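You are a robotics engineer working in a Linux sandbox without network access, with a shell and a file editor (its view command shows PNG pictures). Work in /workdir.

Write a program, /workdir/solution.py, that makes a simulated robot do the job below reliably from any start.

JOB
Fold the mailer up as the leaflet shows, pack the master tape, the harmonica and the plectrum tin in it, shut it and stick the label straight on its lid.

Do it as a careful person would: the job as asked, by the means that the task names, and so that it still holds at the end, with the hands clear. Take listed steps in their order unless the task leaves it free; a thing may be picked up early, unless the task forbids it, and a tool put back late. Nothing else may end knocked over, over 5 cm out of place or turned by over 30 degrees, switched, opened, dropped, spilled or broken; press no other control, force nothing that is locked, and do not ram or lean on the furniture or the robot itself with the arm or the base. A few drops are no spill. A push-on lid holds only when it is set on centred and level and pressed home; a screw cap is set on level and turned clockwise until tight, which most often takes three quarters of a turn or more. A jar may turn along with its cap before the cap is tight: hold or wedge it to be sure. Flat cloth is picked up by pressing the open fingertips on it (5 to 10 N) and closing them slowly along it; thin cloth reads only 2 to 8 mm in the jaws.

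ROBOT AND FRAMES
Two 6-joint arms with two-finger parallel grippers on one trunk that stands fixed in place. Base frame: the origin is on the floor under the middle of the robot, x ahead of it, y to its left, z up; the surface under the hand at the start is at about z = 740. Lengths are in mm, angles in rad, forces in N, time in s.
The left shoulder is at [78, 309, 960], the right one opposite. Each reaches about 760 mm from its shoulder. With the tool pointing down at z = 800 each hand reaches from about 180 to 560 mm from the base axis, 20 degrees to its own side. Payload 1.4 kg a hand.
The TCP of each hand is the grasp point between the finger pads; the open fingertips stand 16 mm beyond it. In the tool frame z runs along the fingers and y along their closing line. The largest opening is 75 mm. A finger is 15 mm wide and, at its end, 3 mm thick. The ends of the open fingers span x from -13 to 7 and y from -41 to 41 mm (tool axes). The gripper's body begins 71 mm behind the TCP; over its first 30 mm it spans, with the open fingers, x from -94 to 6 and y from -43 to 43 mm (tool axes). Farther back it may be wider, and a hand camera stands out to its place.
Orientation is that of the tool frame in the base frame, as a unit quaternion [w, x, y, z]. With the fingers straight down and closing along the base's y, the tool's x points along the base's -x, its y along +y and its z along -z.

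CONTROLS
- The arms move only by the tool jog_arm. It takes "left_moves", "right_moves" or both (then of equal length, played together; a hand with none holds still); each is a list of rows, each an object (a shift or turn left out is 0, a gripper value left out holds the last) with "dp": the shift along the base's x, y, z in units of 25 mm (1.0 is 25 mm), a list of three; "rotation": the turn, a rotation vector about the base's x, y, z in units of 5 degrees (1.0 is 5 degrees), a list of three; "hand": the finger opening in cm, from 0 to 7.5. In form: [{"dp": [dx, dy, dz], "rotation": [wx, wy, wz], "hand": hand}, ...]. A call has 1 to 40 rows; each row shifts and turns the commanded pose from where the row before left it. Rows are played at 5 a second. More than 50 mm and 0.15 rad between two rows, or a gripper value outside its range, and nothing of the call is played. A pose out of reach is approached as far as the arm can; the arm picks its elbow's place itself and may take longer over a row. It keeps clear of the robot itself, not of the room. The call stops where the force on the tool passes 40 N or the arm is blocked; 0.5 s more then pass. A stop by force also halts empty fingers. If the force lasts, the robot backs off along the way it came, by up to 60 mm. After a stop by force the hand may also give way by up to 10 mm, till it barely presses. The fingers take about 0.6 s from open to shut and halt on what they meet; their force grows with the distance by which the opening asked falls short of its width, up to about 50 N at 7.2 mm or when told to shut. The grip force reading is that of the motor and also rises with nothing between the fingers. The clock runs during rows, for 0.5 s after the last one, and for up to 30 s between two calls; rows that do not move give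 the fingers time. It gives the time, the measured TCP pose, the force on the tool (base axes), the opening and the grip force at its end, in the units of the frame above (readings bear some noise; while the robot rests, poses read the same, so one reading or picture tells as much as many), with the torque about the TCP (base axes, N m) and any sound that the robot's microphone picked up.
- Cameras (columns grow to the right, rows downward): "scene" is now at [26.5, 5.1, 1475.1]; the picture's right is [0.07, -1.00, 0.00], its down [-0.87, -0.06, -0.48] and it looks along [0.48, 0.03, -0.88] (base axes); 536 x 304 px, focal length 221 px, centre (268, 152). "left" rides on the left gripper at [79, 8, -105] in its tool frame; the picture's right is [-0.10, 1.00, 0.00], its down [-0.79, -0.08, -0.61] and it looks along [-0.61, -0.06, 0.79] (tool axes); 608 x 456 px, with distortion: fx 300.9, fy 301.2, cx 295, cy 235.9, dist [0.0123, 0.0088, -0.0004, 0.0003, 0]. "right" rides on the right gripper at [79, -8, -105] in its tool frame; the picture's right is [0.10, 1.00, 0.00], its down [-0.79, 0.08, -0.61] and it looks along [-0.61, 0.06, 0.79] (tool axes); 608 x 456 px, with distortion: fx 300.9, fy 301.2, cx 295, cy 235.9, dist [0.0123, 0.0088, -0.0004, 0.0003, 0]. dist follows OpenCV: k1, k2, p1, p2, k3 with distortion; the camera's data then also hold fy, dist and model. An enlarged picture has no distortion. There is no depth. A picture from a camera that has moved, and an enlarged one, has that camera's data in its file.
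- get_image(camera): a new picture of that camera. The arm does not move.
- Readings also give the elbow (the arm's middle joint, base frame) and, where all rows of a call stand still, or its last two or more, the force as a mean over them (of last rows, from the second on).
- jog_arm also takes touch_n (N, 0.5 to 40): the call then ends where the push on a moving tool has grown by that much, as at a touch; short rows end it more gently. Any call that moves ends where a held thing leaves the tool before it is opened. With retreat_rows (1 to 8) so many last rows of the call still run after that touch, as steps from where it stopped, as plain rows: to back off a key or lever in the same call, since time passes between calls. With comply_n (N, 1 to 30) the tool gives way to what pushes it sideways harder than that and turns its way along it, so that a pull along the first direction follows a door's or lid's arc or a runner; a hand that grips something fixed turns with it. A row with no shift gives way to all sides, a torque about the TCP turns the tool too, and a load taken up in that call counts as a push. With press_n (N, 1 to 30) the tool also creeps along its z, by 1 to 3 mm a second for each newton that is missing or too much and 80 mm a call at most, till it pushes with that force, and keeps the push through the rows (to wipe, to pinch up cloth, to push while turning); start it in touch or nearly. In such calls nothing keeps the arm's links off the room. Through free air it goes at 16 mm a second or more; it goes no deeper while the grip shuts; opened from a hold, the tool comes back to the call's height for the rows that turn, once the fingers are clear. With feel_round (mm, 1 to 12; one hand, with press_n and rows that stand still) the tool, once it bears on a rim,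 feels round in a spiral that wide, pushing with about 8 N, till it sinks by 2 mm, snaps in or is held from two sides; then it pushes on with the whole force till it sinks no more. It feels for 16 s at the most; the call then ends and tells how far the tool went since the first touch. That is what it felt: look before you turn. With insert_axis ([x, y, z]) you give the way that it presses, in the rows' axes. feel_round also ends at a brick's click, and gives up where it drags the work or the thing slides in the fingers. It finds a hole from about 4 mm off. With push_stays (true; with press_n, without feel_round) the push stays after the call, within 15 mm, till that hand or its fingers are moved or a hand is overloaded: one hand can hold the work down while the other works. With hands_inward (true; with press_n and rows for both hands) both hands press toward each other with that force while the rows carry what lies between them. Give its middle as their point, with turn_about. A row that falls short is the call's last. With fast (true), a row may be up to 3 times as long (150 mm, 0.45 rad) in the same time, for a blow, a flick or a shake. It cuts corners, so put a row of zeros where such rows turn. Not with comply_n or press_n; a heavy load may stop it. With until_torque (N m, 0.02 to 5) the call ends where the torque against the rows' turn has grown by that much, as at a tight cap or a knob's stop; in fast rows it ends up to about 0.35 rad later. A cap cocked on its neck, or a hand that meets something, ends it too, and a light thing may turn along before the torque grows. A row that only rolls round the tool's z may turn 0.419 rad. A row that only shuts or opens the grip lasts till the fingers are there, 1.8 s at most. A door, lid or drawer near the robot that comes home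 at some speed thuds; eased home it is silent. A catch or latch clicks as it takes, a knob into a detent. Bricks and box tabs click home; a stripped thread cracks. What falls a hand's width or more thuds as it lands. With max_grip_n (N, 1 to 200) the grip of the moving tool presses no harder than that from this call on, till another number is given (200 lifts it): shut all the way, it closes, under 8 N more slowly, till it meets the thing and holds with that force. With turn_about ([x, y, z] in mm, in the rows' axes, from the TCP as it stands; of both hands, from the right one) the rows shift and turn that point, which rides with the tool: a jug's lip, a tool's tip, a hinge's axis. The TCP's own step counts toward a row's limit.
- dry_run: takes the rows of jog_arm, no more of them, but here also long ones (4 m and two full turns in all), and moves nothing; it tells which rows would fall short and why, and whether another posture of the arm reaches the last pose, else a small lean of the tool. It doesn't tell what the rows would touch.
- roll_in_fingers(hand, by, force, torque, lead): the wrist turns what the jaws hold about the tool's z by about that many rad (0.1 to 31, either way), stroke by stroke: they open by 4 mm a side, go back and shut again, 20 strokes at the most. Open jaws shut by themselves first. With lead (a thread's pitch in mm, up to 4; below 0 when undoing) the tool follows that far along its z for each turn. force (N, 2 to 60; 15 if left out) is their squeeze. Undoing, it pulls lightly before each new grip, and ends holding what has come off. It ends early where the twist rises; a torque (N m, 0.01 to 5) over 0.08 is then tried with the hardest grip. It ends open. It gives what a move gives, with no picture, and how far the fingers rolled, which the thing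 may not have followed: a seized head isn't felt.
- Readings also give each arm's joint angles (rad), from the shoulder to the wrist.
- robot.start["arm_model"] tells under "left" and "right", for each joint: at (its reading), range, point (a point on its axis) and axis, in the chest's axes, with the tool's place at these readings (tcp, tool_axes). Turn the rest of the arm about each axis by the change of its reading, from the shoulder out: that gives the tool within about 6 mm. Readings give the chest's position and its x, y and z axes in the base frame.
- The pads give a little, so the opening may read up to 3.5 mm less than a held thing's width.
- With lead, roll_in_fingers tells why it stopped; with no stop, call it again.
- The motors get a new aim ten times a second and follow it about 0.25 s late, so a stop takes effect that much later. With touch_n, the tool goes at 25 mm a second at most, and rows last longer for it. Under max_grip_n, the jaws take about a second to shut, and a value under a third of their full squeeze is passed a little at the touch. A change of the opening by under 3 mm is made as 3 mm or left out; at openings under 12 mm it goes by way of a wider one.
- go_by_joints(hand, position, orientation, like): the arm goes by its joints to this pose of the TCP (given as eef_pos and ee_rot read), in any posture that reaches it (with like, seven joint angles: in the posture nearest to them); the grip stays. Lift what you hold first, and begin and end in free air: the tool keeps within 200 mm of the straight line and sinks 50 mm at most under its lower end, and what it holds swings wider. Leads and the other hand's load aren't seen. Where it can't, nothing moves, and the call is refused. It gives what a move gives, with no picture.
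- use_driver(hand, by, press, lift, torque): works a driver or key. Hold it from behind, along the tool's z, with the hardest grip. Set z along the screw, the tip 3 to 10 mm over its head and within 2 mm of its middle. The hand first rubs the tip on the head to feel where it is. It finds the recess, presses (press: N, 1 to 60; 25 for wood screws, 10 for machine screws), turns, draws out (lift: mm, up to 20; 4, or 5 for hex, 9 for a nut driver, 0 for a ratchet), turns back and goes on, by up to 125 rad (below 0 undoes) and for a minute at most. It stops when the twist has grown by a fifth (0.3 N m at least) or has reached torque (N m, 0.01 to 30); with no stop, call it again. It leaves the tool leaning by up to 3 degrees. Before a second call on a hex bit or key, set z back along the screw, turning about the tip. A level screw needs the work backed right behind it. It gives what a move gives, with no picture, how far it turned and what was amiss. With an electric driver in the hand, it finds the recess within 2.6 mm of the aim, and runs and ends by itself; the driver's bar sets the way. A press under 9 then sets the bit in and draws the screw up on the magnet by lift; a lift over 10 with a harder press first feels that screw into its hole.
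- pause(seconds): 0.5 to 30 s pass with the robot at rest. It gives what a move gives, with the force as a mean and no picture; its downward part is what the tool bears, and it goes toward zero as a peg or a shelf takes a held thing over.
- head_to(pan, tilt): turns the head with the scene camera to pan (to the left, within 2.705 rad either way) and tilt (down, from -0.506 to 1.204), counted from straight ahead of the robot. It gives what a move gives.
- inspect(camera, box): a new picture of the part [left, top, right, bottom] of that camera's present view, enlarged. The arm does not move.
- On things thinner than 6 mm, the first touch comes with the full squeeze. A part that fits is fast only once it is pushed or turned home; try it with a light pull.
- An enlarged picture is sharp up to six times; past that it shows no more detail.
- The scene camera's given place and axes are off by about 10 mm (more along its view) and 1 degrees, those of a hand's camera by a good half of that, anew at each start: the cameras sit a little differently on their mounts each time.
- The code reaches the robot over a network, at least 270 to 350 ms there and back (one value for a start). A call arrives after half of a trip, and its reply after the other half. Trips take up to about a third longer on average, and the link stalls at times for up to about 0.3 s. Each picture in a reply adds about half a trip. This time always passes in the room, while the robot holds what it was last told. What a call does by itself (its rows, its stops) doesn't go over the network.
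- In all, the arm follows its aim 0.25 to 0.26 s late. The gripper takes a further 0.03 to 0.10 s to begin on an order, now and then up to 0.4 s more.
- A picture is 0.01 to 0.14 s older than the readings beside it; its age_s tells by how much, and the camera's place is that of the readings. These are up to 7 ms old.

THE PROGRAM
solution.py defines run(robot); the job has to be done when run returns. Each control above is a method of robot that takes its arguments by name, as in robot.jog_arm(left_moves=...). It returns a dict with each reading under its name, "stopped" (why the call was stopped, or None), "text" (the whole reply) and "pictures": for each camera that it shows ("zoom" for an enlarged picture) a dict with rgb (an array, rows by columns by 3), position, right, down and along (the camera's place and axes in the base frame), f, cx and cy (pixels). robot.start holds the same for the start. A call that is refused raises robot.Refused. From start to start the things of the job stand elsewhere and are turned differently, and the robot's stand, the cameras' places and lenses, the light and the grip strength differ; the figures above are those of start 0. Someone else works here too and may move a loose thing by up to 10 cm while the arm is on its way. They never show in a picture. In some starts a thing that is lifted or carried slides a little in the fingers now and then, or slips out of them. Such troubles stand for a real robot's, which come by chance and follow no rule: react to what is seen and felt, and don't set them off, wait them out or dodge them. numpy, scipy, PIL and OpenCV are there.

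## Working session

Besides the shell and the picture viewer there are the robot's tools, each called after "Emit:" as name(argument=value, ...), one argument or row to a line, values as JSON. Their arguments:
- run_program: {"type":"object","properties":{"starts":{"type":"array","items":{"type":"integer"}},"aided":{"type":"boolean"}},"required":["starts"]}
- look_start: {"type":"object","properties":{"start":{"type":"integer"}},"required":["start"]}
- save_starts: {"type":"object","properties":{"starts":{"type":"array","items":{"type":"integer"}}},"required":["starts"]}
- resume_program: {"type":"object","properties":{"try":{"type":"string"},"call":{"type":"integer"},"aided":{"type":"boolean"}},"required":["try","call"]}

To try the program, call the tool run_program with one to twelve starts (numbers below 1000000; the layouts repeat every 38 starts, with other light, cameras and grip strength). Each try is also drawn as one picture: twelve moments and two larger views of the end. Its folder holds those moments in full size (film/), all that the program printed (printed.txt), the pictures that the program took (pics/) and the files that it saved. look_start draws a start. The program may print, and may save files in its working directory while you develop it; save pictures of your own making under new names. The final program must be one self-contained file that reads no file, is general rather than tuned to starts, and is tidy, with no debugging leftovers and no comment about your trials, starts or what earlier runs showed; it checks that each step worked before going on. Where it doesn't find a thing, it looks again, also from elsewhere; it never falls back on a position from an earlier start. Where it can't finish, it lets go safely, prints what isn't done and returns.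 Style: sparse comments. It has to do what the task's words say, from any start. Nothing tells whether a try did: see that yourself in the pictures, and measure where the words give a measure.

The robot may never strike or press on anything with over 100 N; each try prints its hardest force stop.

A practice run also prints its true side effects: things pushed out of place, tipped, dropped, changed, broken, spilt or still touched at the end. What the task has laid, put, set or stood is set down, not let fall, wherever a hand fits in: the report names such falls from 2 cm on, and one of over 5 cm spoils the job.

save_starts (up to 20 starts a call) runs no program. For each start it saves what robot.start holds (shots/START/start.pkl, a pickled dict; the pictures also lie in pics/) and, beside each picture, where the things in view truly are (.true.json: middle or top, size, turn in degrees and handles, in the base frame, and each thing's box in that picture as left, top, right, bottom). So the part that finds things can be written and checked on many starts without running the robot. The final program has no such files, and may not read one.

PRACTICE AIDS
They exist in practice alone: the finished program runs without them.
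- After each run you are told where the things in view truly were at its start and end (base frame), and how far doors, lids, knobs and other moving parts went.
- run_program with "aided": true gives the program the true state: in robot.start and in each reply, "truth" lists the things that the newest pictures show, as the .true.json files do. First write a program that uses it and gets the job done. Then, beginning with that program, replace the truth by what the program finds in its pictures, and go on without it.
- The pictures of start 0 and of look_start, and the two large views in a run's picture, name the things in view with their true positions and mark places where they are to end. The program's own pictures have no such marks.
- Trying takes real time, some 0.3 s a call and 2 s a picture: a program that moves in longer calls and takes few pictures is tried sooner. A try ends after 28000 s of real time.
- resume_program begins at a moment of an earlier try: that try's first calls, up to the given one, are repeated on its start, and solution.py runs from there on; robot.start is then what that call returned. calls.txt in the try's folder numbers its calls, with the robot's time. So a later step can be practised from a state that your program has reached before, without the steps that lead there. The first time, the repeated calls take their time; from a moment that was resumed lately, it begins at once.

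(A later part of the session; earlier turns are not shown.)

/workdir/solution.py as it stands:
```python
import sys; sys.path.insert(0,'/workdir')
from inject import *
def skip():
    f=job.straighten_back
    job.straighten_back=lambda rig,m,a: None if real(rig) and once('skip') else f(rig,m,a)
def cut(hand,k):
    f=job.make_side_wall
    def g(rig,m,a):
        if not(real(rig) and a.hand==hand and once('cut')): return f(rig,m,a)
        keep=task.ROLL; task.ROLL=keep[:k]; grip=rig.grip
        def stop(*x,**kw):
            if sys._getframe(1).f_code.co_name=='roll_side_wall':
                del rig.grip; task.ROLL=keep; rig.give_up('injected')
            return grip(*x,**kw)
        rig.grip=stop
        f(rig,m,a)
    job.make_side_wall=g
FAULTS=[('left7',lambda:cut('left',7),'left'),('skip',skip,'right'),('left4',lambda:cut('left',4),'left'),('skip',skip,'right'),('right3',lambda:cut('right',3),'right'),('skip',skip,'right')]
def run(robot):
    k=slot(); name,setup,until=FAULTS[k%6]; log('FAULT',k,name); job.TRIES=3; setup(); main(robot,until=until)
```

```bash
cd /workdir; for s in 120 18 133 25 7 1; do echo == $s; grep "FAULT\|gauge\|rolled\|squeezed\|FAILED\|STOPPED" runs/095_start$s/log.txt | cut -c1-190; done; python3 build.py && cp final.py solution.py && mkdir -p bak10 && cp $(ls bak9) bak10/ 2>&1; ls bak10; diff bak9/final.py final.py; python3 -m pyflakes final.py 2>&1 | head; wc final.py; grep -n "log(\|open(\|pickle\|truth" final.py
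```

```text
== 120
FAULT 2 left4
gauge {'back': 83} @429,53,1,-91 back=81.7 front=88.4 fearL=0.2 bearR=90.9 fearR=91.0 wingR=0.2
rolled 10.8 @429,54,0,-91 back=81.8 front=88.6 fearL=0.2 bearR=89.8 fearR=89.6 innerR=109.1 wingR=0.2 outerR=89.9 topR=68.7
squeezed 8.3 @429,54,0,-91 back=82.0 front=88.6 fearL=0.2 bearR=89.6 fearR=89.6 innerR=110.9 wingR=0.2 outerR=90.0 topR=69.1
STOPPED 213 stopped in row 4 (right hand): the held thing left the tool; the commanded pose is now the measured one
rolled 67.7 @422,-78,1,-90 back=87.6 bearL=92.0 fearL=96.7 innerL=10.1 wingL=0.2 outerL=90.4 topL=76.8 bearR=89.5 fearR=89.5 innerR=100.9 outerR=89.7 topR=79.5
FAILED injected ['left_wall:147', 'left_work:138', 'g:16', 'make_side_wall:263', 'roll_side_wall:222', 'stop:13', 'give_up:113'] @422,-78,1,-90 back=87.6 bearL=92.0 fearL=96.7 innerL=10.1 wi
rolled 19.8 @433,-83,1,-92 bearL=90.6 fearL=91.1 innerL=67.3 outerL=89.6 topL=95.3 bearR=89.9 fearR=89.9 innerR=99.5 outerR=90.3 topR=80.8
squeezed 19.4 @433,-83,1,-92 bearL=90.6 fearL=91.1 innerL=68.7 outerL=89.5 topL=94.3 bearR=89.9 fearR=89.9 innerR=99.5 outerR=90.3 topR=80.9
== 18
FAULT 1 skip
rolled 18.4 @438,3,0,-91 back=61.7 front=88.4 fearL=-0.5 bearR=90.1 fearR=91.9 innerR=114.6 outerR=90.0 topR=48.7
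squeezed 17.6 @438,3,0,-91 back=62.2 front=88.4 fearL=-0.5 bearR=90.1 fearR=91.8 innerR=116.1 outerR=90.1 topR=48.0
FAILED the right wall did not click home ['right_wall:132', 'right_work:119', 'make_side_wall:266', 'latch_side_wall:256'] @443,1,1,-91 back=66.9 front=88.1 fearL=-0.4 outerL=0.5 bearR=89.1 
gauge {'back': 83} @422,6,1,-91 back=82.3 front=88.0 fearL=-0.4 outerL=0.7 bearR=84.7 fearR=89.6 innerR=72.6 outerR=51.4 topR=31.5
rolled 11.4 @423,6,1,-91 back=82.9 front=88.1 fearL=-0.4 outerL=0.7 bearR=90.0 fearR=90.0 innerR=122.1 outerR=90.4 topR=54.6
squeezed 8.4 @423,6,1,-91 back=82.9 front=88.1 fearL=-0.4 outerL=0.7 bearR=90.0 fearR=90.0 innerR=122.4 outerR=90.4 topR=57.0
== 133
FAULT 3 skip
rolled 21.1 @428,123,0,-92 back=61.1 front=88.6 fearL=0.2 outerL=0.2 bearR=90.0 fearR=92.6 innerR=112.9 outerR=89.8 topR=46.4
squeezed 20.7 @428,123,0,-92 back=61.6 front=88.6 fearL=0.2 outerL=0.2 bearR=90.1 fearR=92.6 innerR=114.7 outerR=90.0 topR=45.2
FAILED the right wall did not click home ['right_wall:132', 'right_work:119', 'make_side_wall:266', 'latch_side_wall:256'] @432,122,2,-92 back=67.2 front=89.1 fearL=0.2 outerL=0.2 bearR=89.1
gauge {'back': 83} @429,79,1,-91 back=82.2 front=88.8 fearL=0.2 outerL=0.2 bearR=90.6 fearR=95.4 innerR=69.3 outerR=41.0 topR=30.3
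rolled 13.7 @429,79,1,-91 back=82.5 front=88.9 fearL=0.2 outerL=0.2 bearR=89.9 fearR=89.9 innerR=118.3 outerR=90.3 topR=56.0
squeezed 8.6 @429,79,1,-91 back=82.5 front=88.9 fearL=0.2 outerL=0.2 bearR=90.0 fearR=90.0 innerR=121.9 outerR=90.4 topR=57.6
== 25
FAULT 5 skip
rolled 20.3 @430,-39,0,-86 back=61.4 front=88.8 fearL=-0.4 topL=0.2 bearR=90.0 fearR=92.2 innerR=113.2 wingR=0.3 outerR=89.9 topR=49.0
squeezed 18.5 @430,-39,0,-86 back=62.0 front=88.8 fearL=-0.4 topL=0.2 bearR=90.1 fearR=91.8 innerR=116.2 outerR=90.0 topR=48.3
STOPPED 211 stopped in row 4 (right hand): the held thing left the tool; the commanded pose is now the measured one
FAILED the right wall did not click home ['right_wall:132', 'right_work:119', 'make_side_wall:266', 'latch_side_wall:256'] @442,-48,1,-85 back=67.3 front=86.8 fearL=-0.4 outerL=0.2 bearR=89.
gauge {'back': 83} @424,-46,1,-90 back=82.4 front=88.8 fearL=-0.4 outerL=0.7 bearR=85.2 fearR=91.2 innerR=68.3 wingR=0.3 outerR=50.2 topR=32.2
rolled 11.3 @424,-45,0,-90 back=82.4 front=88.9 fearL=-0.4 outerL=0.7 bearR=89.9 fearR=90.0 innerR=120.2 wingR=0.3 outerR=90.3 topR=56.8
squeezed 8.3 @424,-45,1,-90 back=82.4 front=89.0 fearL=-0.4 outerL=0.7 bearR=90.0 fearR=90.0 innerR=121.9 wingR=0.3 outerR=90.4 topR=57.7
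== 7
FAULT 0 left7
gauge {'back': 83} @434,132,1,-91 back=82.5 front=89.3 outerL=0.4 bearR=88.7 fearR=95.6
STOPPED 188 stopped in row 23 (right hand): the held thing left the tool; the commanded pose is now the measured one
STOPPED 189 stopped in row 1 (right hand): the held thing left the tool; the commanded pose is now the measured one
rolled 9.1 @434,133,0,-90 back=82.3 front=89.4 outerL=0.3 bearR=89.9 fearR=89.9 innerR=111.6 outerR=90.3 topR=68.4
squeezed 8.6 @434,133,0,-90 back=82.3 front=89.4 outerL=0.3 bearR=89.9 fearR=89.9 innerR=111.2 outerR=90.3 topR=68.8
rolled 28.6 @428,-44,1,-91 back=87.6 bearL=90.1 fearL=90.2 innerL=57.1 wingL=0.2 outerL=89.1 topL=97.9 bearR=89.6 fearR=89.6 innerR=101.5 outerR=90.0 topR=78.9
FAILED injected ['left_wall:147', 'left_work:138', 'g:16', 'make_side_wall:263', 'roll_side_wall:222', 'stop:13', 'give_up:113'] @428,-44,1,-91 back=87.6 bearL=90.1 fearL=90.2 innerL=57.1 wi
rolled 19.7 @437,-41,1,-92 bearL=89.6 fearL=89.6 innerL=77.4 outerL=90.0 topL=87.4 bearR=89.6 fearR=89.6 innerR=101.6 outerR=90.1 topR=78.8
squeezed 19.0 @438,-41,1,-92 bearL=89.8 fearL=89.8 innerL=81.3 outerL=90.2 topL=84.4 bearR=89.6 fearR=89.6 innerR=101.6 outerR=90.1 topR=78.8
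== 1
FAULT 4 right3
gauge {'back': 83} @428,52,1,-91 back=81.5 front=89.0 fearL=-0.5 outerL=0.3 bearR=87.2 fearR=93.6 wingR=0.2 outerR=0.2
rolled 74.2 @428,53,1,-91 back=81.0 front=89.1 fearL=-0.5 outerL=0.3 bearR=90.7 fearR=93.6 innerR=13.7 wingR=0.2 outerR=90.4 topR=48.9
FAILED injected ['right_wall:132', 'right_work:119', 'g:16', 'make_side_wall:263', 'roll_side_wall:222', 'stop:13', 'give_up:113'] @428,53,1,-91 back=81.0 front=89.1 fearL=-0.5 outerL=0.3 be
rolled 14.6 @412,66,0,-91 back=75.5 front=88.4 fearL=-0.5 bearR=89.5 fearR=90.1 innerR=118.0 wingR=0.2 outerR=89.9 topR=51.2
squeezed 8.4 @412,66,0,-91 back=76.1 front=88.4 fearL=-0.5 bearR=90.0 fearR=90.0 innerR=124.2 wingR=0.2 outerR=90.4 topR=54.2
STOPPED 223 stopped in row 5 (right hand): the held thing left the tool; the commanded pose is now the measured one
twice: set()
unused: []
unread attributes: {'__class__'}
lines 2323 long 0 max 144 []
arm.py
build.py
cal.py
final.py
geo.py
job.py
kin.py
label.py
lid.py
model.py
pack.py
plan.py
rig.py
room.py
see.py
task.py
1266c1266
< def gauge(rig, m, *names):
---
> def gauge(rig, m, *names, choices=range(0, 101, 4)):
1270c1270,1271
<     views = [rig.zoom(np.vstack([m.points(), Mailer(m.T, {**m.angles, **dict.fromkeys(names, 0)}).points()])), *map(rig.look, HANDS)]
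---
>     spread = Mailer(m.T, {**m.angles, **dict.fromkeys(names, choices[0])})
>     views = [rig.zoom(np.vstack([m.points(), spread.points()])), *map(rig.look, HANDS)]
1272c1273
<         m.angles[name] = min(range(0, 101, 4), key=lambda angle: mismatch(name, angle))
---
>         m.angles[name] = min(choices, key=lambda angle: mismatch(name, angle))
1306a1308
> ROLL_ON = [(42, 60, 74, 0, 48), (70, 45, 58, 1, 38), (90, 28, 51, 2, 38), (112, 17, 47, 2, 40), *ROLL[5:]]
1498c1500
<     def jaws(angle, lean, opening, _):
---
>     def jaws(angle, lean, opening, _, radius=50):
1500c1502
<         return placed(F, ridge + polar(90 + angle, 50, y, 1.5), flap_axes(lean, 25, 0, way), (1, way * opening / 2, 16))
---
>         return placed(F, ridge + polar(90 + angle, radius, y, 1.5), flap_axes(lean, 25, 0, way), (1, way * opening / 2, 16))
1508,1509c1510,1514
<         steps = steps[2:]
<         go(rig, m, a, pose(100 * F[:3, 0]) @ jaws(*steps[0]), 74)
---
>         # A half rolled wall is scooped up from outside and taken nearer to its ridge.
>         steps = ROLL_ON
>         outside, under = (pose(F[:3, :3] @ (x, 0, -12)) @ jaws(*steps[0]) for x in (76, 38))
>         go(rig, m, a, outside, 74)
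>         rig.move({a: under}, speed=10)
1512,1513c1517,1518
<     if a.opening < 5:
<         raise Failed('the %s wall is not in the jaws' % a.hand)
---
>     if not 5 <= a.opening < 45:
>         raise Failed('the %s wall is not rolled up in the jaws' % a.hand)
1583,1584c1588,1589
< def straighten_back(rig, m, a, x=-10):
<     """Push the back wall upright from behind."""
---
> def straighten_back(rig, m, a):
>     """Push the back wall upright from behind, until it is seen to stay so; leaning, it lifts its ear into the side wall's way."""
1587,1588c1592,1593
<     def at(angle, x=x, lean=76, twist=7):
<         y, _, z = polar(angle, 48, 0, 1.5)
---
>     def at(angle, x=-15, lean=76, twist=7):
>         y, _, z = polar(angle, 45, 0, 1.5)
1590,1595c1595,1605
<     start = m.angles['back'] - 21
<     go(rig, m, a, at(start, 45, 62, 16), 0)
<     rig.move({a: [at(start, 15), at(start), at(80), at(94)]}, push={a: [0 * UP, 0 * UP, -m.T[:3, 1], -2.5 * m.T[:3, 1]]}, speed=8, rest=8)
<     rig.move({a: [at(85), at(76), at(68)]}, push={a: [-m.T[:3, 1], 0 * UP]}, speed=4)
<     rig.move({a: [at(68, 15), at(68, 45, 62, 16)]}, speed=15)
<     m.angles['back'] = 83
---
>     start, ahead = min(m.angles['back'], 70) - 21, -m.T[:3, 1]
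>     for _ in range(3):
>         go(rig, m, a, at(start, 45, 62, 16), 0)
>         rig.move({a: [at(start, 15), at(start), at(80), at(94)]}, push={a: [0 * UP, 0 * UP, ahead, 2.5 * ahead]}, speed=8, rest=8)
>         rig.move({a: [at(85), at(76), at(68)]}, push={a: [ahead, 0 * UP]}, speed=4)
>         rig.move({a: [at(68, 15), at(68, 45, 62, 16)]}, speed=15)
>         m.angles['back'] = 83
>         if not isinstance(rig, Rehearsal):
>             gauge(rig, m, 'back', choices=(67, 83))
>         if m.angles['back'] > 75:
>             return
1968a1979
> SPRUNG = 76  # Angle of a folded front or back wall that nothing holds.
2073c2084,2085
<     if side_angles(m, R)[0] < 20:
---
>     outer, top, inner = side_angles(m, R)
>     if outer < 20 or top + inner >= 40:
2282c2294,2298
<     locate(rig, m, {name: 10 for doubt in doubts for name in doubt}, (15, 15, 6), rivals=doubts)
---
>     free = {name: 10 for doubt in doubts for name in doubt}
>     if 'front' in m.angles and not m.latched:
>         m.angles.update({name: min(m.angles[name], SPRUNG) for name in ('front', 'back')})
>         free.update(front=8, back=8)
>     locate(rig, m, free, (15, 15, 6), rivals=doubts)
python3.13: No module named pyflakes
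  2323  13852 100379 final.py
216:        r, g, b = np.moveaxis(np.log(self.smooth + 6), -1, 0)
1169:    light, x = np.log(view.smooth.mean(-1) + 6), np.zeros(6)
2206:def reopen(rig, m):
2219:        reopen(rig, m)
```

Emit:
run_program(
  starts=[194,208,177,162,163,174,176,179,181,184,186,189],
  aided=false,
)

```text
start 194: the program ran to its end; ended at 1149 s after 510 calls; force stops 0; side effects: none; picture: runs/096_start194/film.png
truly, at the start (base frame, mm): mailer middle [481.0, 92.0, 741.0], turned -72.0 degrees; master tape middle [472.0, -428.0, 752.0], turned 17.0 degrees; mailer inside top [485.0, 93.0, 743.0], turned -72.0 degrees; harmonica middle [449.0, -335.0, 753.0], turned 10.0 degrees; plectrum tin middle [428.0, -251.0, 752.0], turned 20.0 degrees; label middle [546.0, 451.0, 815.0], turned -119.0 degrees; purple post tray middle [451.0, -343.0, 746.0], turned 14.0 degrees; mailer right front ear middle [427.0, -36.0, 741.0], turned to -0.0 degrees (shut 90.0, open 0.0); mailer left inner wall middle [422.0, 279.0, 741.0], turned to 0.0 degrees (shut 90.0, open 0.0); mailer right inner wall middle [541.0, -95.0, 741.0], turned to 0.0 degrees (shut 90.0, open 0.0); mailer right wall top middle [529.0, -59.0, 741.0], turned to 0.0 degrees (shut 90.0, open 0.0); mailer left wall top middle [434.0, 242.0, 741.0], turned to 0.0 degrees (shut 90.0, open 0.0); mailer right outer wall middle [517.0, -22.0, 741.0], turned to -0.0 degrees (shut 90.0, open 0.0); mailer front wall middle [394.0, 64.0, 741.0], turned to 0.0 degrees (shut 90.0, open 0.0); label feeder middle [579.0, 433.0, 777.0], turned -119.0 degrees; mailer left front ear middle [363.0, 164.0, 741.0], turned to -0.0 degrees (shut 90.0, open 0.0)
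truly, at the end (base frame, mm): mailer middle [415.0, -81.0, 741.0], turned -92.0 degrees; label middle [414.0, -101.0, 812.0], turned -92.0 degrees; mailer right wall top middle [412.0, -161.0, 813.0], turned to 78.5 degrees (shut 90.0, open 0.0); mailer right front ear middle [380.0, -160.0, 776.0], turned to 89.6 degrees (shut 90.0, open 0.0); mailer right outer wall middle [412.0, -164.0, 777.0], turned to 89.7 degrees (shut 90.0, open 0.0); mailer right inner wall middle [412.0, -157.0, 779.0], turned to 100.8 degrees (shut 90.0, open 0.0); mailer right lid wing middle [414.0, -149.0, 784.0], turned to 97.9 degrees (shut 90.0, open 0.0); mailer front wall middle [358.0, -79.0, 777.0], turned to 89.3 degrees (shut 90.0, open 0.0); mailer tuck flap middle [361.0, -79.0, 776.0], turned to 88.2 degrees (shut 90.0, open 0.0); mailer lid middle [415.0, -81.0, 810.0], turned to 91.4 degrees (shut 90.0, open 0.0); purple post tray middle [448.0, -344.0, 746.0], turned 14.0 degrees; mailer back wall middle [470.0, -83.0, 777.0], turned to 91.0 degrees (shut 90.0, open 0.0); mailer left wall top middle [417.0, -1.0, 813.0], turned to 86.5 degrees (shut 90.0, open 0.0); mailer left front ear middle [386.0, 0.0, 776.0], turned to 89.5 degrees (shut 90.0, open 0.0); mailer left lid wing middle [419.0, -12.0, 784.0], turned to 97.9 degrees (shut 90.0, open 0.0); mailer left outer wall middle [417.0, 3.0, 777.0], turned to 89.6 degrees (shut 90.0, open 0.0)
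truly, parts that move: mailer right front ear turns from 90 (shut) to 0 (open) degrees: -0 at the start, -3.4 to 160.7 on the way, 89.6 at the end; mailer left inner wall turns from 90 (shut) to 0 (open) degrees: 0 at the start, 0 to 110 on the way, 92.8 at the end; mailer right inner wall turns from 90 (shut) to 0 (open) degrees: 0 at the start, 0 to 113.2 on the way, 100.8 at the end; mailer right wall top turns from 90 (shut) to 0 (open) degrees: 0 at the start, -0.2 to 80 on the way, 78.5 at the end; mailer left wall top turns from 90 (shut) to 0 (open) degrees: 0 at the start, -0.3 to 98.4 on the way, 86.5 at the end; mailer right outer wall turns from 90 (shut) to 0 (open) degrees: -0 at the start, -0 to 90.3 on the way, 89.7 at the end; mailer front wall turns from 90 (shut) to 0 (open) degrees: 0 at the start, 0 to 136.4 on the way, 89.3 at the end; mailer left front ear turns from 90 (shut) to 0 (open) degrees: -0 at the start, -3.4 to 161 on the way, 89.5 at the end
The mailer is folded, packed, shut and labelled.

start 208: the program ran to its end; ended at 1028 s after 468 calls; force stops 0; side effects: none; picture: runs/096_start208/film.png
truly, at the start (base frame, mm): mailer middle [389.0, 96.0, 741.0], turned -156.0 degrees; master tape middle [343.0, -280.0, 752.0], turned -100.0 degrees; mailer inside top [390.0, 92.0, 743.0], turned -156.0 degrees; harmonica middle [436.0, -302.0, 753.0], turned -107.0 degrees; plectrum tin middle [521.0, -322.0, 752.0], turned -97.0 degrees; label middle [436.0, 317.0, 815.0], turned -77.0 degrees; mailer right outer wall middle [280.0, 48.0, 741.0], turned to -0.0 degrees (shut 90.0, open 0.0); mailer right front ear middle [256.0, 137.0, 741.0], turned to -0.0 degrees (shut 90.0, open 0.0); mailer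 front wall middle [352.0, 180.0, 741.0], turned to 0.0 degrees (shut 90.0, open 0.0); mailer right wall top middle [244.0, 33.0, 741.0], turned to 0.0 degrees (shut 90.0, open 0.0); mailer right back ear middle [329.0, -29.0, 741.0], turned to 0.0 degrees (shut 90.0, open 0.0); mailer right inner wall middle [209.0, 17.0, 741.0], turned to 0.0 degrees (shut 90.0, open 0.0); mailer back wall middle [426.0, 11.0, 741.0], turned to -0.0 degrees (shut 90.0, open 0.0); mailer left front ear middle [449.0, 221.0, 741.0], turned to -0.0 degrees (shut 90.0, open 0.0); mailer left outer wall middle [498.0, 143.0, 741.0], turned to -0.0 degrees (shut 90.0, open 0.0); mailer left back ear middle [521.0, 55.0, 741.0], turned to 0.0 degrees (shut 90.0, open 0.0)
truly, at the end (base frame, mm): mailer middle [406.0, -65.0, 741.0], turned -91.0 degrees; label middle [407.0, -86.0, 812.0], turned -91.0 degrees; mailer right wall top middle [404.0, -145.0, 813.0], turned to 77.4 degrees (shut 90.0, open 0.0); mailer right front ear middle [373.0, -144.0, 776.0], turned to 90.0 degrees (shut 90.0, open 0.0); mailer right outer wall middle [404.0, -148.0, 777.0], turned to 89.7 degrees (shut 90.0, open 0.0); mailer right inner wall middle [404.0, -141.0, 779.0], turned to 101.8 degrees (shut 90.0, open 0.0); purple post tray middle [422.0, -308.0, 746.0], turned -105.0 degrees; mailer right lid wing middle [406.0, -133.0, 784.0], turned to 97.3 degrees (shut 90.0, open 0.0); label feeder middle [473.0, 325.0, 777.0], turned -77.0 degrees; mailer lid middle [406.0, -65.0, 810.0], turned to 91.5 degrees (shut 90.0, open 0.0); mailer front wall middle [349.0, -63.0, 777.0], turned to 89.4 degrees (shut 90.0, open 0.0); mailer tuck flap middle [352.0, -63.0, 776.0], turned to 88.2 degrees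 (shut 90.0, open 0.0); mailer left wall top middle [408.0, 15.0, 813.0], turned to 83.2 degrees (shut 90.0, open 0.0); mailer left front ear middle [376.0, 16.0, 776.0], turned to 89.5 degrees (shut 90.0, open 0.0); mailer left outer wall middle [408.0, 19.0, 777.0], turned to 89.7 degrees (shut 90.0, open 0.0); mailer back wall middle [462.0, -66.0, 777.0], turned to 90.9 degrees (shut 90.0, open 0.0)
truly, parts that move: mailer right outer wall turns from 90 (shut) to 0 (open) degrees: -0 at the start, -0 to 90.4 on the way, 89.7 at the end; mailer right front ear turns from 90 (shut) to 0 (open) degrees: -0 at the start, -8 to 168.6 on the way, 90 at the end; mailer front wall turns from 90 (shut) to 0 (open) degrees: 0 at the start, 0 to 139 on the way, 89.4 at the end; mailer right wall top turns from 90 (shut) to 0 (open) degrees: 0 at the start, 0 to 80.2 on the way, 77.4 at the end; mailer right back ear turns from 90 (shut) to 0 (open) degrees: 0 at the start, -13.7 to 159.1 on the way, 89.6 at the end; mailer right inner wall turns from 90 (shut) to 0 (open) degrees: 0 at the start, 0 to 110.1 on the way, 101.8 at the end; mailer back wall turns from 90 (shut) to 0 (open) degrees: -0 at the start, -0 to 141.7 on the way, 90.9 at the end; mailer left front ear turns from 90 (shut) to 0 (open) degrees: -0 at the start, -8 to 162.1 on the way, 89.5 at the end
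The mailer is folded, packed, shut and labelled.

start 177: the program ran to its end; ended at 1060 s after 491 calls; force stops 0; side effects: none; picture: runs/096_start177/film.png
truly, at the start (base frame, mm): mailer middle [444.0, -116.0, 741.0], turned -64.0 degrees; master tape middle [445.0, -422.0, 752.0], turned -80.0 degrees; mailer inside top [448.0, -114.0, 743.0], turned -64.0 degrees; harmonica middle [540.0, -410.0, 753.0], turned -87.0 degrees; plectrum tin middle [627.0, -399.0, 752.0], turned -77.0 degrees; label middle [519.0, 221.0, 815.0], turned -96.0 degrees; mailer left front ear middle [316.0, -62.0, 741.0], turned to -0.0 degrees (shut 90.0, open 0.0); mailer left inner wall middle [357.0, 60.0, 741.0], turned to 0.0 degrees (shut 90.0, open 0.0); mailer left wall top middle [374.0, 26.0, 741.0], turned to 0.0 degrees (shut 90.0, open 0.0); mailer left outer wall middle [392.0, -9.0, 741.0], turned to -0.0 degrees (shut 90.0, open 0.0); mailer front wall middle [362.0, -157.0, 741.0], turned to 0.0 degrees (shut 90.0, open 0.0); mailer left back ear middle [479.0, 18.0, 741.0], turned to 0.0 degrees (shut 90.0, open 0.0); mailer back wall middle [527.0, -75.0, 741.0], turned to -0.0 degrees (shut 90.0, open 0.0); mailer right front ear middle [409.0, -250.0, 741.0], turned to -0.0 degrees (shut 90.0, open 0.0); mailer left lid wing middle [564.0, 53.0, 741.0], turned to 0.0 degrees (shut 90.0, open 0.0); mailer right outer wall middle [497.0, -223.0, 741.0], turned to -0.0 degrees (shut 90.0, open 0.0)
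truly, at the end (base frame, mm): mailer middle [374.0, -61.0, 741.0], turned -90.0 degrees; label middle [378.0, -80.0, 812.0], turned -90.0 degrees; mailer right wall top middle [373.0, -141.0, 813.0], turned to 81.3 degrees (shut 90.0, open 0.0); mailer right front ear middle [342.0, -140.0, 776.0], turned to 89.9 degrees (shut 90.0, open 0.0); mailer right outer wall middle [373.0, -144.0, 777.0], turned to 89.7 degrees (shut 90.0, open 0.0); mailer right inner wall middle [373.0, -137.0, 779.0], turned to 98.1 degrees (shut 90.0, open 0.0); mailer right lid wing middle [375.0, -129.0, 784.0], turned to 98.2 degrees (shut 90.0, open 0.0); mailer lid middle [374.0, -61.0, 810.0], turned to 91.5 degrees (shut 90.0, open 0.0); mailer front wall middle [317.0, -60.0, 777.0], turned to 89.4 degrees (shut 90.0, open 0.0); mailer tuck flap middle [320.0, -60.0, 776.0], turned to 88.1 degrees (shut 90.0, open 0.0); mailer left wall top middle [374.0, 20.0, 813.0], turned to 84.1 degrees (shut 90.0, open 0.0); mailer left front ear middle [342.0, 20.0, 776.0], turned to 89.5 degrees (shut 90.0, open 0.0); mailer back wall middle [430.0, -61.0, 777.0], turned to 90.9 degrees (shut 90.0, open 0.0); mailer left outer wall middle [374.0, 23.0, 777.0], turned to 89.6 degrees (shut 90.0, open 0.0); mailer left inner wall middle [374.0, 16.0, 778.0], turned to 95.3 degrees (shut 90.0, open 0.0); mailer left lid wing middle [376.0, 9.0, 784.0], turned to 94.3 degrees (shut 90.0, open 0.0)
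truly, parts that move: mailer left front ear turns from 90 (shut) to 0 (open) degrees: -0 at the start, -3.3 to 168.2 on the way, 89.5 at the end; mailer left inner wall turns from 90 (shut) to 0 (open) degrees: 0 at the start, -0.1 to 111 on the way, 95.3 at the end; mailer left wall top turns from 90 (shut) to 0 (open) degrees: 0 at the start, 0 to 97.2 on the way, 84.1 at the end; mailer left outer wall turns from 90 (shut) to 0 (open) degrees: -0 at the start, -0 to 90 on the way, 89.6 at the end; mailer front wall turns from 90 (shut) to 0 (open) degrees: 0 at the start, 0 to 136.3 on the way, 89.4 at the end; mailer left back ear turns from 90 (shut) to 0 (open) degrees: 0 at the start, -16.1 to 158.3 on the way, 89.5 at the end; mailer back wall turns from 90 (shut) to 0 (open) degrees: -0 at the start, -0.1 to 142.4 on the way, 90.9 at the end; mailer right front ear turns from 90 (shut) to 0 (open) degrees: -0 at the start, -3.3 to 162.8 on the way, 89.9 at the end
The mailer is folded, packed, shut and labelled.

start 162: the program ran to its end; ended at 1125 s after 501 calls; force stops 0; side effects: none; picture: runs/096_start162/film.png
truly, at the start (base frame, mm): mailer middle [434.0, -110.0, 741.0], turned 14.0 degrees; master tape middle [437.0, -496.0, 752.0], turned -68.0 degrees; mailer inside top [433.0, -106.0, 743.0], turned 14.0 degrees; harmonica middle [528.0, -465.0, 753.0], turned -76.0 degrees; plectrum tin middle [610.0, -438.0, 752.0], turned -65.0 degrees; label middle [478.0, 258.0, 815.0], turned -84.0 degrees; label feeder middle [515.0, 261.0, 777.0], turned -84.0 degrees; mailer tuck flap middle [370.0, 152.0, 741.0], turned to -0.0 degrees (shut 90.0, open 0.0); mailer left front ear middle [353.0, -222.0, 741.0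], turned to -0.0 degrees (shut 90.0, open 0.0); purple post tray middle [520.0, -468.0, 746.0], turned -71.0 degrees; mailer front wall middle [455.0, -199.0, 741.0], turned to 0.0 degrees (shut 90.0, open 0.0); mailer left inner wall middle [243.0, -156.0, 741.0], turned to -0.0 degrees (shut 90.0, open 0.0); mailer left wall top middle [280.0, -147.0, 741.0], turned to -0.0 degrees (shut 90.0, open 0.0); mailer left outer wall middle [318.0, -138.0, 741.0], turned to -0.0 degrees (shut 90.0, open 0.0); mailer lid middle [391.0, 68.0, 741.0], turned to -0.0 degrees (shut 90.0, open 0.0); mailer left lid wing middle [295.0, 44.0, 741.0], turned to 0.0 degrees (shut 90.0, open 0.0)
truly, at the end (base frame, mm): mailer middle [424.0, -70.0, 741.0], turned -92.0 degrees; label middle [423.0, -94.0, 812.0], turned -92.0 degrees; mailer right wall top middle [421.0, -150.0, 813.0], turned to 78.6 degrees (shut 90.0, open 0.0); mailer right front ear middle [390.0, -149.0, 776.0], turned to 89.9 degrees (shut 90.0, open 0.0); mailer right outer wall middle [421.0, -153.0, 777.0], turned to 89.7 degrees (shut 90.0, open 0.0); mailer right inner wall middle [422.0, -146.0, 779.0], turned to 100.8 degrees (shut 90.0, open 0.0); mailer right lid wing middle [424.0, -140.0, 784.0], turned to 94.8 degrees (shut 90.0, open 0.0); label feeder middle [515.0, 261.0, 777.0], turned -84.0 degrees; mailer front wall middle [367.0, -68.0, 777.0], turned to 89.4 degrees (shut 90.0, open 0.0); mailer tuck flap middle [370.0, -68.0, 776.0], turned to 88.2 degrees (shut 90.0, open 0.0); mailer lid middle [424.0, -70.0, 810.0], turned to 91.5 degrees (shut 90.0, open 0.0); mailer left wall top middle [427.0, 10.0, 813.0], turned to 81.5 degrees (shut 90.0, open 0.0); mailer left front ear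 middle [395.0, 11.0, 776.0], turned to 89.5 degrees (shut 90.0, open 0.0); mailer left outer wall middle [427.0, 14.0, 777.0], turned to 89.7 degrees (shut 90.0, open 0.0); mailer back wall middle [480.0, -72.0, 777.0], turned to 90.9 degrees (shut 90.0, open 0.0); mailer left inner wall middle [427.0, 7.0, 779.0], turned to 97.9 degrees (shut 90.0, open 0.0)
truly, parts that move: mailer tuck flap turns from 90 (shut) to 0 (open) degrees: -0 at the start, -1.1 to 114.4 on the way, 88.2 at the end; mailer left front ear turns from 90 (shut) to 0 (open) degrees: -0 at the start, -16.2 to 171.7 on the way, 89.5 at the end; mailer front wall turns from 90 (shut) to 0 (open) degrees: 0 at the start, 0 to 142.5 on the way, 89.4 at the end; mailer left inner wall turns from 90 (shut) to 0 (open) degrees: -0 at the start, -0 to 110.6 on the way, 97.9 at the end; mailer left wall top turns from 90 (shut) to 0 (open) degrees: -0 at the start, -0.1 to 91.2 on the way, 81.5 at the end; mailer left outer wall turns from 90 (shut) to 0 (open) degrees: -0 at the start, -0 to 90 on the way, 89.7 at the end; mailer lid turns from 90 (shut) to 0 (open) degrees: -0 at the start, -7.1 to 91.5 on the way, 91.5 at the end; mailer left lid wing turns from 90 (shut) to 0 (open) degrees: 0 at the start, -1.5 to 170.1 on the way, 99.1 at the end
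The mailer is folded, packed, shut and labelled.

start 163: the program ran to its end; ended at 1020 s after 464 calls; force stops 0; side effects: none; picture: runs/096_start163/film.png
truly, at the start (base frame, mm): mailer middle [366.0, 87.0, 741.0], turned -180.0 degrees; master tape middle [346.0, -312.0, 752.0], turned -99.0 degrees; mailer inside top [366.0, 83.0, 743.0], turned -180.0 degrees; harmonica middle [440.0, -333.0, 753.0], turned -106.0 degrees; plectrum tin middle [525.0, -352.0, 752.0], turned -96.0 degrees; label middle [439.0, 303.0, 815.0], turned -72.0 degrees; mailer right outer wall middle [247.0, 87.0, 741.0], turned to -0.0 degrees (shut 90.0, open 0.0); mailer right front ear middle [261.0, 178.0, 741.0], turned to -0.0 degrees (shut 90.0, open 0.0); mailer tuck flap middle [367.0, -182.0, 741.0], turned to -0.0 degrees (shut 90.0, open 0.0); mailer front wall middle [366.0, 179.0, 741.0], turned to 0.0 degrees (shut 90.0, open 0.0); mailer right wall top middle [209.0, 87.0, 741.0], turned to -0.0 degrees (shut 90.0, open 0.0); mailer right back ear middle [261.0, -4.0, 741.0], turned to 0.0 degrees (shut 90.0, open 0.0); mailer back wall middle [367.0, -5.0, 741.0], turned to -0.0 degrees (shut 90.0, open 0.0); mailer lid middle [367.0, -95.0, 741.0], turned to -0.0 degrees (shut 90.0, open 0.0); mailer right inner wall middle [170.0, 87.0, 741.0], turned to -0.0 degrees (shut 90.0, open 0.0); mailer right lid wing middle [268.0, -95.0, 741.0], turned to 0.0 degrees (shut 90.0, open 0.0)
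truly, at the end (base frame, mm): mailer middle [410.0, -22.0, 741.0], turned -97.0 degrees; label middle [409.0, -44.0, 812.0], turned -97.0 degrees; mailer right wall top middle [400.0, -102.0, 813.0], turned to 79.9 degrees (shut 90.0, open 0.0); purple post tray middle [428.0, -335.0, 746.0], turned -103.0 degrees; label feeder middle [475.0, 315.0, 777.0], turned -72.0 degrees; mailer right front ear middle [369.0, -98.0, 776.0], turned to 89.8 degrees (shut 90.0, open 0.0); mailer right outer wall middle [400.0, -105.0, 777.0], turned to 89.7 degrees (shut 90.0, open 0.0); mailer right inner wall middle [401.0, -98.0, 779.0], turned to 99.4 degrees (shut 90.0, open 0.0); mailer right lid wing middle [404.0, -90.0, 784.0], turned to 97.9 degrees (shut 90.0, open 0.0); mailer left wall top middle [420.0, 58.0, 813.0], turned to 82.8 degrees (shut 90.0, open 0.0); mailer left outer wall middle [420.0, 61.0, 777.0], turned to 89.7 degrees (shut 90.0, open 0.0); mailer left inner wall middle [419.0, 54.0, 778.0], turned to 96.6 degrees (shut 90.0, open 0.0); mailer left lid wing middle [420.0, 45.0, 784.0], turned to 98.8 degrees (shut 90.0, open 0.0); mailer lid middle [410.0, -22.0, 810.0], turned to 91.5 degrees (shut 90.0, open 0.0); mailer front wall middle [354.0, -15.0, 777.0], turned to 89.4 degrees (shut 90.0, open 0.0); mailer tuck flap middle [357.0, -16.0, 776.0], turned to 88.1 degrees (shut 90.0, open 0.0)
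truly, parts that move: mailer right outer wall turns from 90 (shut) to 0 (open) degrees: -0 at the start, -0 to 90.4 on the way, 89.7 at the end; mailer right front ear turns from 90 (shut) to 0 (open) degrees: -0 at the start, -14.6 to 165.8 on the way, 89.8 at the end; mailer tuck flap turns from 90 (shut) to 0 (open) degrees: -0 at the start, -1.2 to 114.5 on the way, 88.1 at the end; mailer front wall turns from 90 (shut) to 0 (open) degrees: 0 at the start, 0 to 142.1 on the way, 89.4 at the end; mailer right wall top turns from 90 (shut) to 0 (open) degrees: -0 at the start, -0 to 80.8 on the way, 79.9 at the end; mailer right back ear turns from 90 (shut) to 0 (open) degrees: 0 at the start, -15.4 to 156.2 on the way, 89.5 at the end; mailer back wall turns from 90 (shut) to 0 (open) degrees: -0 at the start, -0 to 142.4 on the way, 90.9 at the end; mailer lid turns from 90 (shut) to 0 (open) degrees: -0 at the start, -8.6 to 91.5 on the way, 91.5 at the end
The mailer is folded, packed, shut and labelled.

start 174: the program ran to its end; ended at 1177 s after 530 calls; force stops 0; side effects: none; picture: runs/096_start174/film.png
truly, at the start (base frame, mm): mailer middle [528.0, -9.0, 741.0], turned 66.0 degrees; master tape middle [716.0, -337.0, 752.0], turned 120.0 degrees; mailer inside top [525.0, -7.0, 743.0], turned 66.0 degrees; harmonica middle [630.0, -381.0, 753.0], turned 113.0 degrees; plectrum tin middle [552.0, -420.0, 752.0], turned 123.0 degrees; label middle [579.0, 369.0, 815.0], turned -83.0 degrees; mailer tuck flap middle [282.0, 99.0, 741.0], turned to -0.0 degrees (shut 90.0, open 0.0); mailer left lid wing middle [322.0, -26.0, 741.0], turned to 0.0 degrees (shut 90.0, open 0.0); mailer lid middle [361.0, 64.0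, 741.0], turned to -0.0 degrees (shut 90.0, open 0.0); mailer right lid wing middle [401.0, 154.0, 741.0], turned to 0.0 degrees (shut 90.0, open 0.0); mailer back wall middle [444.0, 28.0, 741.0], turned to -0.0 degrees (shut 90.0, open 0.0); mailer left back ear middle [403.0, -69.0, 741.0], turned to 0.0 degrees (shut 90.0, open 0.0); mailer right back ear middle [488.0, 124.0, 741.0], turned to -0.0 degrees (shut 90.0, open 0.0); mailer left outer wall middle [481.0, -118.0, 741.0], turned to -0.0 degrees (shut 90.0, open 0.0); mailer left wall top middle [465.0, -154.0, 741.0], turned to 0.0 degrees (shut 90.0, open 0.0); mailer left inner wall middle [450.0, -189.0, 741.0], turned to 0.0 degrees (shut 90.0, open 0.0)
truly, at the end (base frame, mm): mailer middle [407.0, -31.0, 741.0], turned -92.0 degrees; label middle [408.0, -50.0, 812.0], turned -92.0 degrees; mailer right wall top middle [404.0, -111.0, 813.0], turned to 78.3 degrees (shut 90.0, open 0.0); mailer right front ear middle [373.0, -110.0, 776.0], turned to 89.7 degrees (shut 90.0, open 0.0); mailer right outer wall middle [404.0, -114.0, 777.0], turned to 89.7 degrees (shut 90.0, open 0.0); mailer right inner wall middle [404.0, -107.0, 779.0], turned to 101.0 degrees (shut 90.0, open 0.0); mailer right lid wing middle [406.0, -98.0, 784.0], turned to 99.0 degrees (shut 90.0, open 0.0); mailer left wall top middle [409.0, 50.0, 813.0], turned to 83.0 degrees (shut 90.0, open 0.0); mailer left front ear middle [378.0, 51.0, 776.0], turned to 89.5 degrees (shut 90.0, open 0.0); mailer lid middle [407.0, -31.0, 810.0], turned to 91.4 degrees (shut 90.0, open 0.0); mailer front wall middle [350.0, -29.0, 777.0], turned to 89.4 degrees (shut 90.0, open 0.0); mailer tuck flap middle [353.0, -29.0, 776.0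], turned to 88.2 degrees (shut 90.0, open 0.0); mailer left outer wall middle [409.0, 53.0, 777.0], turned to 89.7 degrees (shut 90.0, open 0.0); mailer left inner wall middle [409.0, 46.0, 778.0], turned to 96.4 degrees (shut 90.0, open 0.0); mailer left lid wing middle [411.0, 38.0, 784.0], turned to 96.9 degrees (shut 90.0, open 0.0); mailer back wall middle [463.0, -32.0, 777.0], turned to 91.0 degrees (shut 90.0, open 0.0)
truly, parts that move: mailer tuck flap turns from 90 (shut) to 0 (open) degrees: -0 at the start, -1.2 to 112.7 on the way, 88.2 at the end; mailer left lid wing turns from 90 (shut) to 0 (open) degrees: 0 at the start, -0.3 to 166.5 on the way, 96.9 at the end; mailer lid turns from 90 (shut) to 0 (open) degrees: -0 at the start, -6.5 to 91.4 on the way, 91.4 at the end; mailer right lid wing turns from 90 (shut) to 0 (open) degrees: 0 at the start, 0 to 170.2 on the way, 99 at the end; mailer back wall turns from 90 (shut) to 0 (open) degrees: -0 at the start, -0.1 to 140.2 on the way, 91 at the end; mailer left back ear turns from 90 (shut) to 0 (open) degrees: 0 at the start, -10.6 to 163.6 on the way, 89.5 at the end; mailer right back ear turns from 90 (shut) to 0 (open) degrees: -0 at the start, -10.6 to 153.7 on the way, 89.5 at the end; mailer left outer wall turns from 90 (shut) to 0 (open) degrees: -0 at the start, -0 to 89.9 on the way, 89.7 at the end
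Trouble: stopped in row 5 (right hand): the held thing left the tool; the commanded pose is now the measured one
The mailer is folded, packed, shut and labelled.

start 176: the program ran to its end; ended at 1117 s after 518 calls; force stops 0; side effects: none; picture: runs/096_start176/film.png
truly, at the start (base frame, mm): mailer middle [470.0, -16.0, 741.0], turned 125.0 degrees; master tape middle [350.0, -380.0, 752.0], turned -75.0 degrees; mailer inside top [466.0, -18.0, 743.0], turned 125.0 degrees; harmonica middle [444.0, -359.0, 753.0], turned -82.0 degrees; plectrum tin middle [529.0, -341.0, 752.0], turned -72.0 degrees; label middle [469.0, 353.0, 815.0], turned -83.0 degrees; mailer left lid wing middle [377.0, -201.0, 741.0], turned to 0.0 degrees (shut 90.0, open 0.0); mailer tuck flap middle [249.0, -170.0, 741.0], turned to -0.0 degrees (shut 90.0, open 0.0); purple post tray middle [436.0, -361.0, 746.0], turned -78.0 degrees; mailer lid middle [320.0, -120.0, 741.0], turned to -0.0 degrees (shut 90.0, open 0.0); mailer left back ear middle [456.0, -154.0, 741.0], turned to 0.0 degrees (shut 90.0, open 0.0); label feeder middle [506.0, 357.0, 777.0], turned -83.0 degrees; mailer back wall middle [394.0, -68.0, 741.0], turned to -0.0 degrees (shut 90.0, open 0.0); mailer right lid wing middle [264.0, -40.0, 741.0], turned to 0.0 degrees (shut 90.0, open 0.0); mailer left outer wall middle [538.0, -113.0, 741.0], turned to -0.0 degrees (shut 90.0, open 0.0); mailer left wall top middle [560.0, -145.0, 741.0], turned to 0.0 degrees (shut 90.0, open 0.0)
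truly, at the end (base frame, mm): mailer middle [401.0, -65.0, 741.0], turned -97.0 degrees; label middle [400.0, -84.0, 812.0], turned -97.0 degrees; mailer right wall top middle [391.0, -144.0, 813.0], turned to 77.8 degrees (shut 90.0, open 0.0); mailer right front ear middle [360.0, -140.0, 776.0], turned to 89.9 degrees (shut 90.0, open 0.0); mailer right outer wall middle [391.0, -148.0, 777.0], turned to 89.7 degrees (shut 90.0, open 0.0); mailer right inner wall middle [391.0, -141.0, 779.0], turned to 101.5 degrees (shut 90.0, open 0.0); mailer right lid wing middle [394.0, -133.0, 784.0], turned to 98.4 degrees (shut 90.0, open 0.0); purple post tray middle [439.0, -369.0, 746.0], turned -79.0 degrees; mailer lid middle [401.0, -65.0, 810.0], turned to 91.4 degrees (shut 90.0, open 0.0); mailer front wall middle [344.0, -58.0, 777.0], turned to 89.4 degrees (shut 90.0, open 0.0); mailer tuck flap middle [347.0, -58.0, 776.0], turned to 88.2 degrees (shut 90.0, open 0.0); label feeder middle [506.0, 357.0, 777.0], turned -83.0 degrees; mailer left wall top middle [410.0, 15.0, 813.0], turned to 82.0 degrees (shut 90.0, open 0.0); mailer back wall middle [456.0, -71.0, 777.0], turned to 91.0 degrees (shut 90.0, open 0.0); mailer left front ear middle [379.0, 19.0, 776.0], turned to 89.5 degrees (shut 90.0, open 0.0); mailer left outer wall middle [411.0, 18.0, 777.0], turned to 89.7 degrees (shut 90.0, open 0.0)
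truly, parts that move: mailer left lid wing turns from 90 (shut) to 0 (open) degrees: 0 at the start, -0.2 to 172 on the way, 100.4 at the end; mailer tuck flap turns from 90 (shut) to 0 (open) degrees: -0 at the start, -1.2 to 114.4 on the way, 88.2 at the end; mailer lid turns from 90 (shut) to 0 (open) degrees: -0 at the start, -7.8 to 91.5 on the way, 91.4 at the end; mailer left back ear turns from 90 (shut) to 0 (open) degrees: 0 at the start, -11.5 to 164.2 on the way, 89.5 at the end; mailer back wall turns from 90 (shut) to 0 (open) degrees: -0 at the start, -0 to 140.6 on the way, 91 at the end; mailer right lid wing turns from 90 (shut) to 0 (open) degrees: 0 at the start, 0 to 169.3 on the way, 98.4 at the end; mailer left outer wall turns from 90 (shut) to 0 (open) degrees: -0 at the start, -0.1 to 90 on the way, 89.7 at the end; mailer left wall top turns from 90 (shut) to 0 (open) degrees: 0 at the start, 0 to 98 on the way, 82 at the end
Trouble: the right hand missed the rim of the tray
The mailer is folded, packed, shut and labelled.

start 179: the program ran to its end; ended at 1045 s after 480 calls; force stops 0; side effects: none; picture: runs/096_start179/film.png
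truly, at the start (base frame, mm): mailer middle [345.0, -1.0, 741.0], turned -125.0 degrees; master tape middle [295.0, -419.0, 752.0], turned -65.0 degrees; mailer inside top [349.0, -3.0, 743.0], turned -125.0 degrees; harmonica middle [384.0, -383.0, 753.0], turned -72.0 degrees; plectrum tin middle [464.0, -350.0, 752.0], turned -62.0 degrees; label middle [374.0, 335.0, 815.0], turned -93.0 degrees; mailer front wall middle [270.0, 51.0, 741.0], turned to 0.0 degrees (shut 90.0, open 0.0); mailer right front ear middle [211.0, -36.0, 741.0], turned to -0.0 degrees (shut 90.0, open 0.0); mailer right outer wall middle [278.0, -99.0, 741.0], turned to -0.0 degrees (shut 90.0, open 0.0); mailer left front ear middle [331.0, 137.0, 741.0], turned to -0.0 degrees (shut 90.0, open 0.0); mailer right wall top middle [255.0, -131.0, 741.0], turned to 0.0 degrees (shut 90.0, open 0.0); mailer back wall middle [421.0, -54.0, 741.0], turned to -0.0 degrees (shut 90.0, open 0.0); mailer left outer wall middle [413.0, 97.0, 741.0], turned to -0.0 degrees (shut 90.0, open 0.0); mailer right back ear middle [360.0, -139.0, 741.0], turned to 0.0 degrees (shut 90.0, open 0.0); mailer right inner wall middle [234.0, -162.0, 741.0], turned to 0.0 degrees (shut 90.0, open 0.0); mailer left wall top middle [435.0, 129.0, 741.0], turned to 0.0 degrees (shut 90.0, open 0.0)
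truly, at the end (base frame, mm): mailer middle [413.0, -31.0, 741.0], turned -97.0 degrees; label middle [416.0, -50.0, 812.0], turned -98.0 degrees; label feeder middle [412.0, 333.0, 777.0], turned -93.0 degrees; mailer right wall top middle [403.0, -111.0, 813.0], turned to 80.1 degrees (shut 90.0, open 0.0); mailer right front ear middle [371.0, -106.0, 776.0], turned to 90.0 degrees (shut 90.0, open 0.0); purple post tray middle [376.0, -386.0, 746.0], turned -68.0 degrees; mailer right outer wall middle [402.0, -114.0, 777.0], turned to 89.7 degrees (shut 90.0, open 0.0); mailer right inner wall middle [403.0, -107.0, 779.0], turned to 99.3 degrees (shut 90.0, open 0.0); mailer right lid wing middle [406.0, -99.0, 784.0], turned to 98.1 degrees (shut 90.0, open 0.0); mailer left wall top middle [423.0, 48.0, 813.0], turned to 80.6 degrees (shut 90.0, open 0.0); mailer lid middle [413.0, -31.0, 810.0], turned to 91.5 degrees (shut 90.0, open 0.0); mailer left front ear middle [392.0, 52.0, 776.0], turned to 89.5 degrees (shut 90.0, open 0.0); mailer front wall middle [357.0, -24.0, 777.0], turned to 89.4 degrees (shut 90.0, open 0.0); mailer tuck flap middle [360.0, -24.0, 776.0], turned to 88.2 degrees (shut 90.0, open 0.0); mailer left outer wall middle [424.0, 52.0, 777.0], turned to 89.7 degrees (shut 90.0, open 0.0); mailer left inner wall middle [423.0, 45.0, 779.0], turned to 98.8 degrees (shut 90.0, open 0.0)
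truly, parts that move: mailer front wall turns from 90 (shut) to 0 (open) degrees: 0 at the start, 0 to 140.1 on the way, 89.4 at the end; mailer right front ear turns from 90 (shut) to 0 (open) degrees: -0 at the start, -10.3 to 169.3 on the way, 90 at the end; mailer right outer wall turns from 90 (shut) to 0 (open) degrees: -0 at the start, -0 to 90.4 on the way, 89.7 at the end; mailer left front ear turns from 90 (shut) to 0 (open) degrees: -0 at the start, -10.3 to 169.5 on the way, 89.5 at the end; mailer right wall top turns from 90 (shut) to 0 (open) degrees: 0 at the start, 0 to 81.6 on the way, 80.1 at the end; mailer back wall turns from 90 (shut) to 0 (open) degrees: -0 at the start, -0 to 141.1 on the way, 91 at the end; mailer left outer wall turns from 90 (shut) to 0 (open) degrees: -0 at the start, -0 to 90.2 on the way, 89.7 at the end; mailer right back ear turns from 90 (shut) to 0 (open) degrees: 0 at the start, -12.4 to 154.9 on the way, 89.5 at the end
Trouble: a hand could not get to its aim
The mailer is folded, packed, shut and labelled.

start 181: the program ran to its end; ended at 1119 s after 504 calls; force stops 0; side effects: none; picture: runs/096_start181/film.png
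truly, at the start (base frame, mm): mailer middle [426.0, -42.0, 741.0], turned -70.0 degrees; master tape middle [573.0, -466.0, 752.0], turned 69.0 degrees; mailer inside top [430.0, -40.0, 743.0], turned -70.0 degrees; harmonica middle [485.0, -427.0, 753.0], turned 62.0 degrees; plectrum tin middle [406.0, -391.0, 752.0], turned 72.0 degrees; label middle [482.0, 281.0, 815.0], turned -96.0 degrees; label feeder middle [520.0, 276.0, 777.0], turned -96.0 degrees; mailer left inner wall middle [359.0, 142.0, 741.0], turned to 0.0 degrees (shut 90.0, open 0.0); purple post tray middle [493.0, -430.0, 746.0], turned 66.0 degrees; mailer left wall top middle [372.0, 107.0, 741.0], turned to 0.0 degrees (shut 90.0, open 0.0); mailer left outer wall middle [385.0, 70.0, 741.0], turned to -0.0 degrees (shut 90.0, open 0.0); mailer left back ear middle [475.0, 88.0, 741.0], turned to 0.0 degrees (shut 90.0, open 0.0); mailer left front ear middle [305.0, 26.0, 741.0], turned to -0.0 degrees (shut 90.0, open 0.0); mailer left lid wing middle [563.0, 113.0, 741.0], turned to 0.0 degrees (shut 90.0, open 0.0)
truly, at the end (base frame, mm): label middle [398.0, -99.0, 812.0], turned -94.0 degrees; mailer right wall top middle [394.0, -157.0, 813.0], turned to 81.8 degrees (shut 90.0, open 0.0); mailer right front ear middle [362.0, -155.0, 776.0], turned to 89.9 degrees (shut 90.0, open 0.0); mailer right outer wall middle [394.0, -161.0, 777.0], turned to 89.7 degrees (shut 90.0, open 0.0); mailer right inner wall middle [394.0, -154.0, 779.0], turned to 97.6 degrees (shut 90.0, open 0.0); mailer right lid wing middle [396.0, -145.0, 784.0], turned to 99.4 degrees (shut 90.0, open 0.0); mailer lid middle [399.0, -77.0, 810.0], turned to 91.4 degrees (shut 90.0, open 0.0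); mailer front wall middle [342.0, -74.0, 777.0], turned to 89.4 degrees (shut 90.0, open 0.0); mailer tuck flap middle [345.0, -74.0, 776.0], turned to 88.2 degrees (shut 90.0, open 0.0); label feeder middle [520.0, 276.0, 777.0], turned -96.0 degrees; mailer back wall middle [454.0, -81.0, 777.0], turned to 91.0 degrees (shut 90.0, open 0.0); mailer left wall top middle [403.0, 3.0, 813.0], turned to 82.9 degrees (shut 90.0, open 0.0); purple post tray middle [484.0, -427.0, 746.0], turned 66.0 degrees; mailer left front ear middle [372.0, 5.0, 776.0], turned to 89.6 degrees (shut 90.0, open 0.0); mailer left lid wing middle [405.0, -9.0, 784.0], turned to 97.1 degrees (shut 90.0, open 0.0); mailer left outer wall middle [404.0, 6.0, 777.0], turned to 89.7 degrees (shut 90.0, open 0.0)
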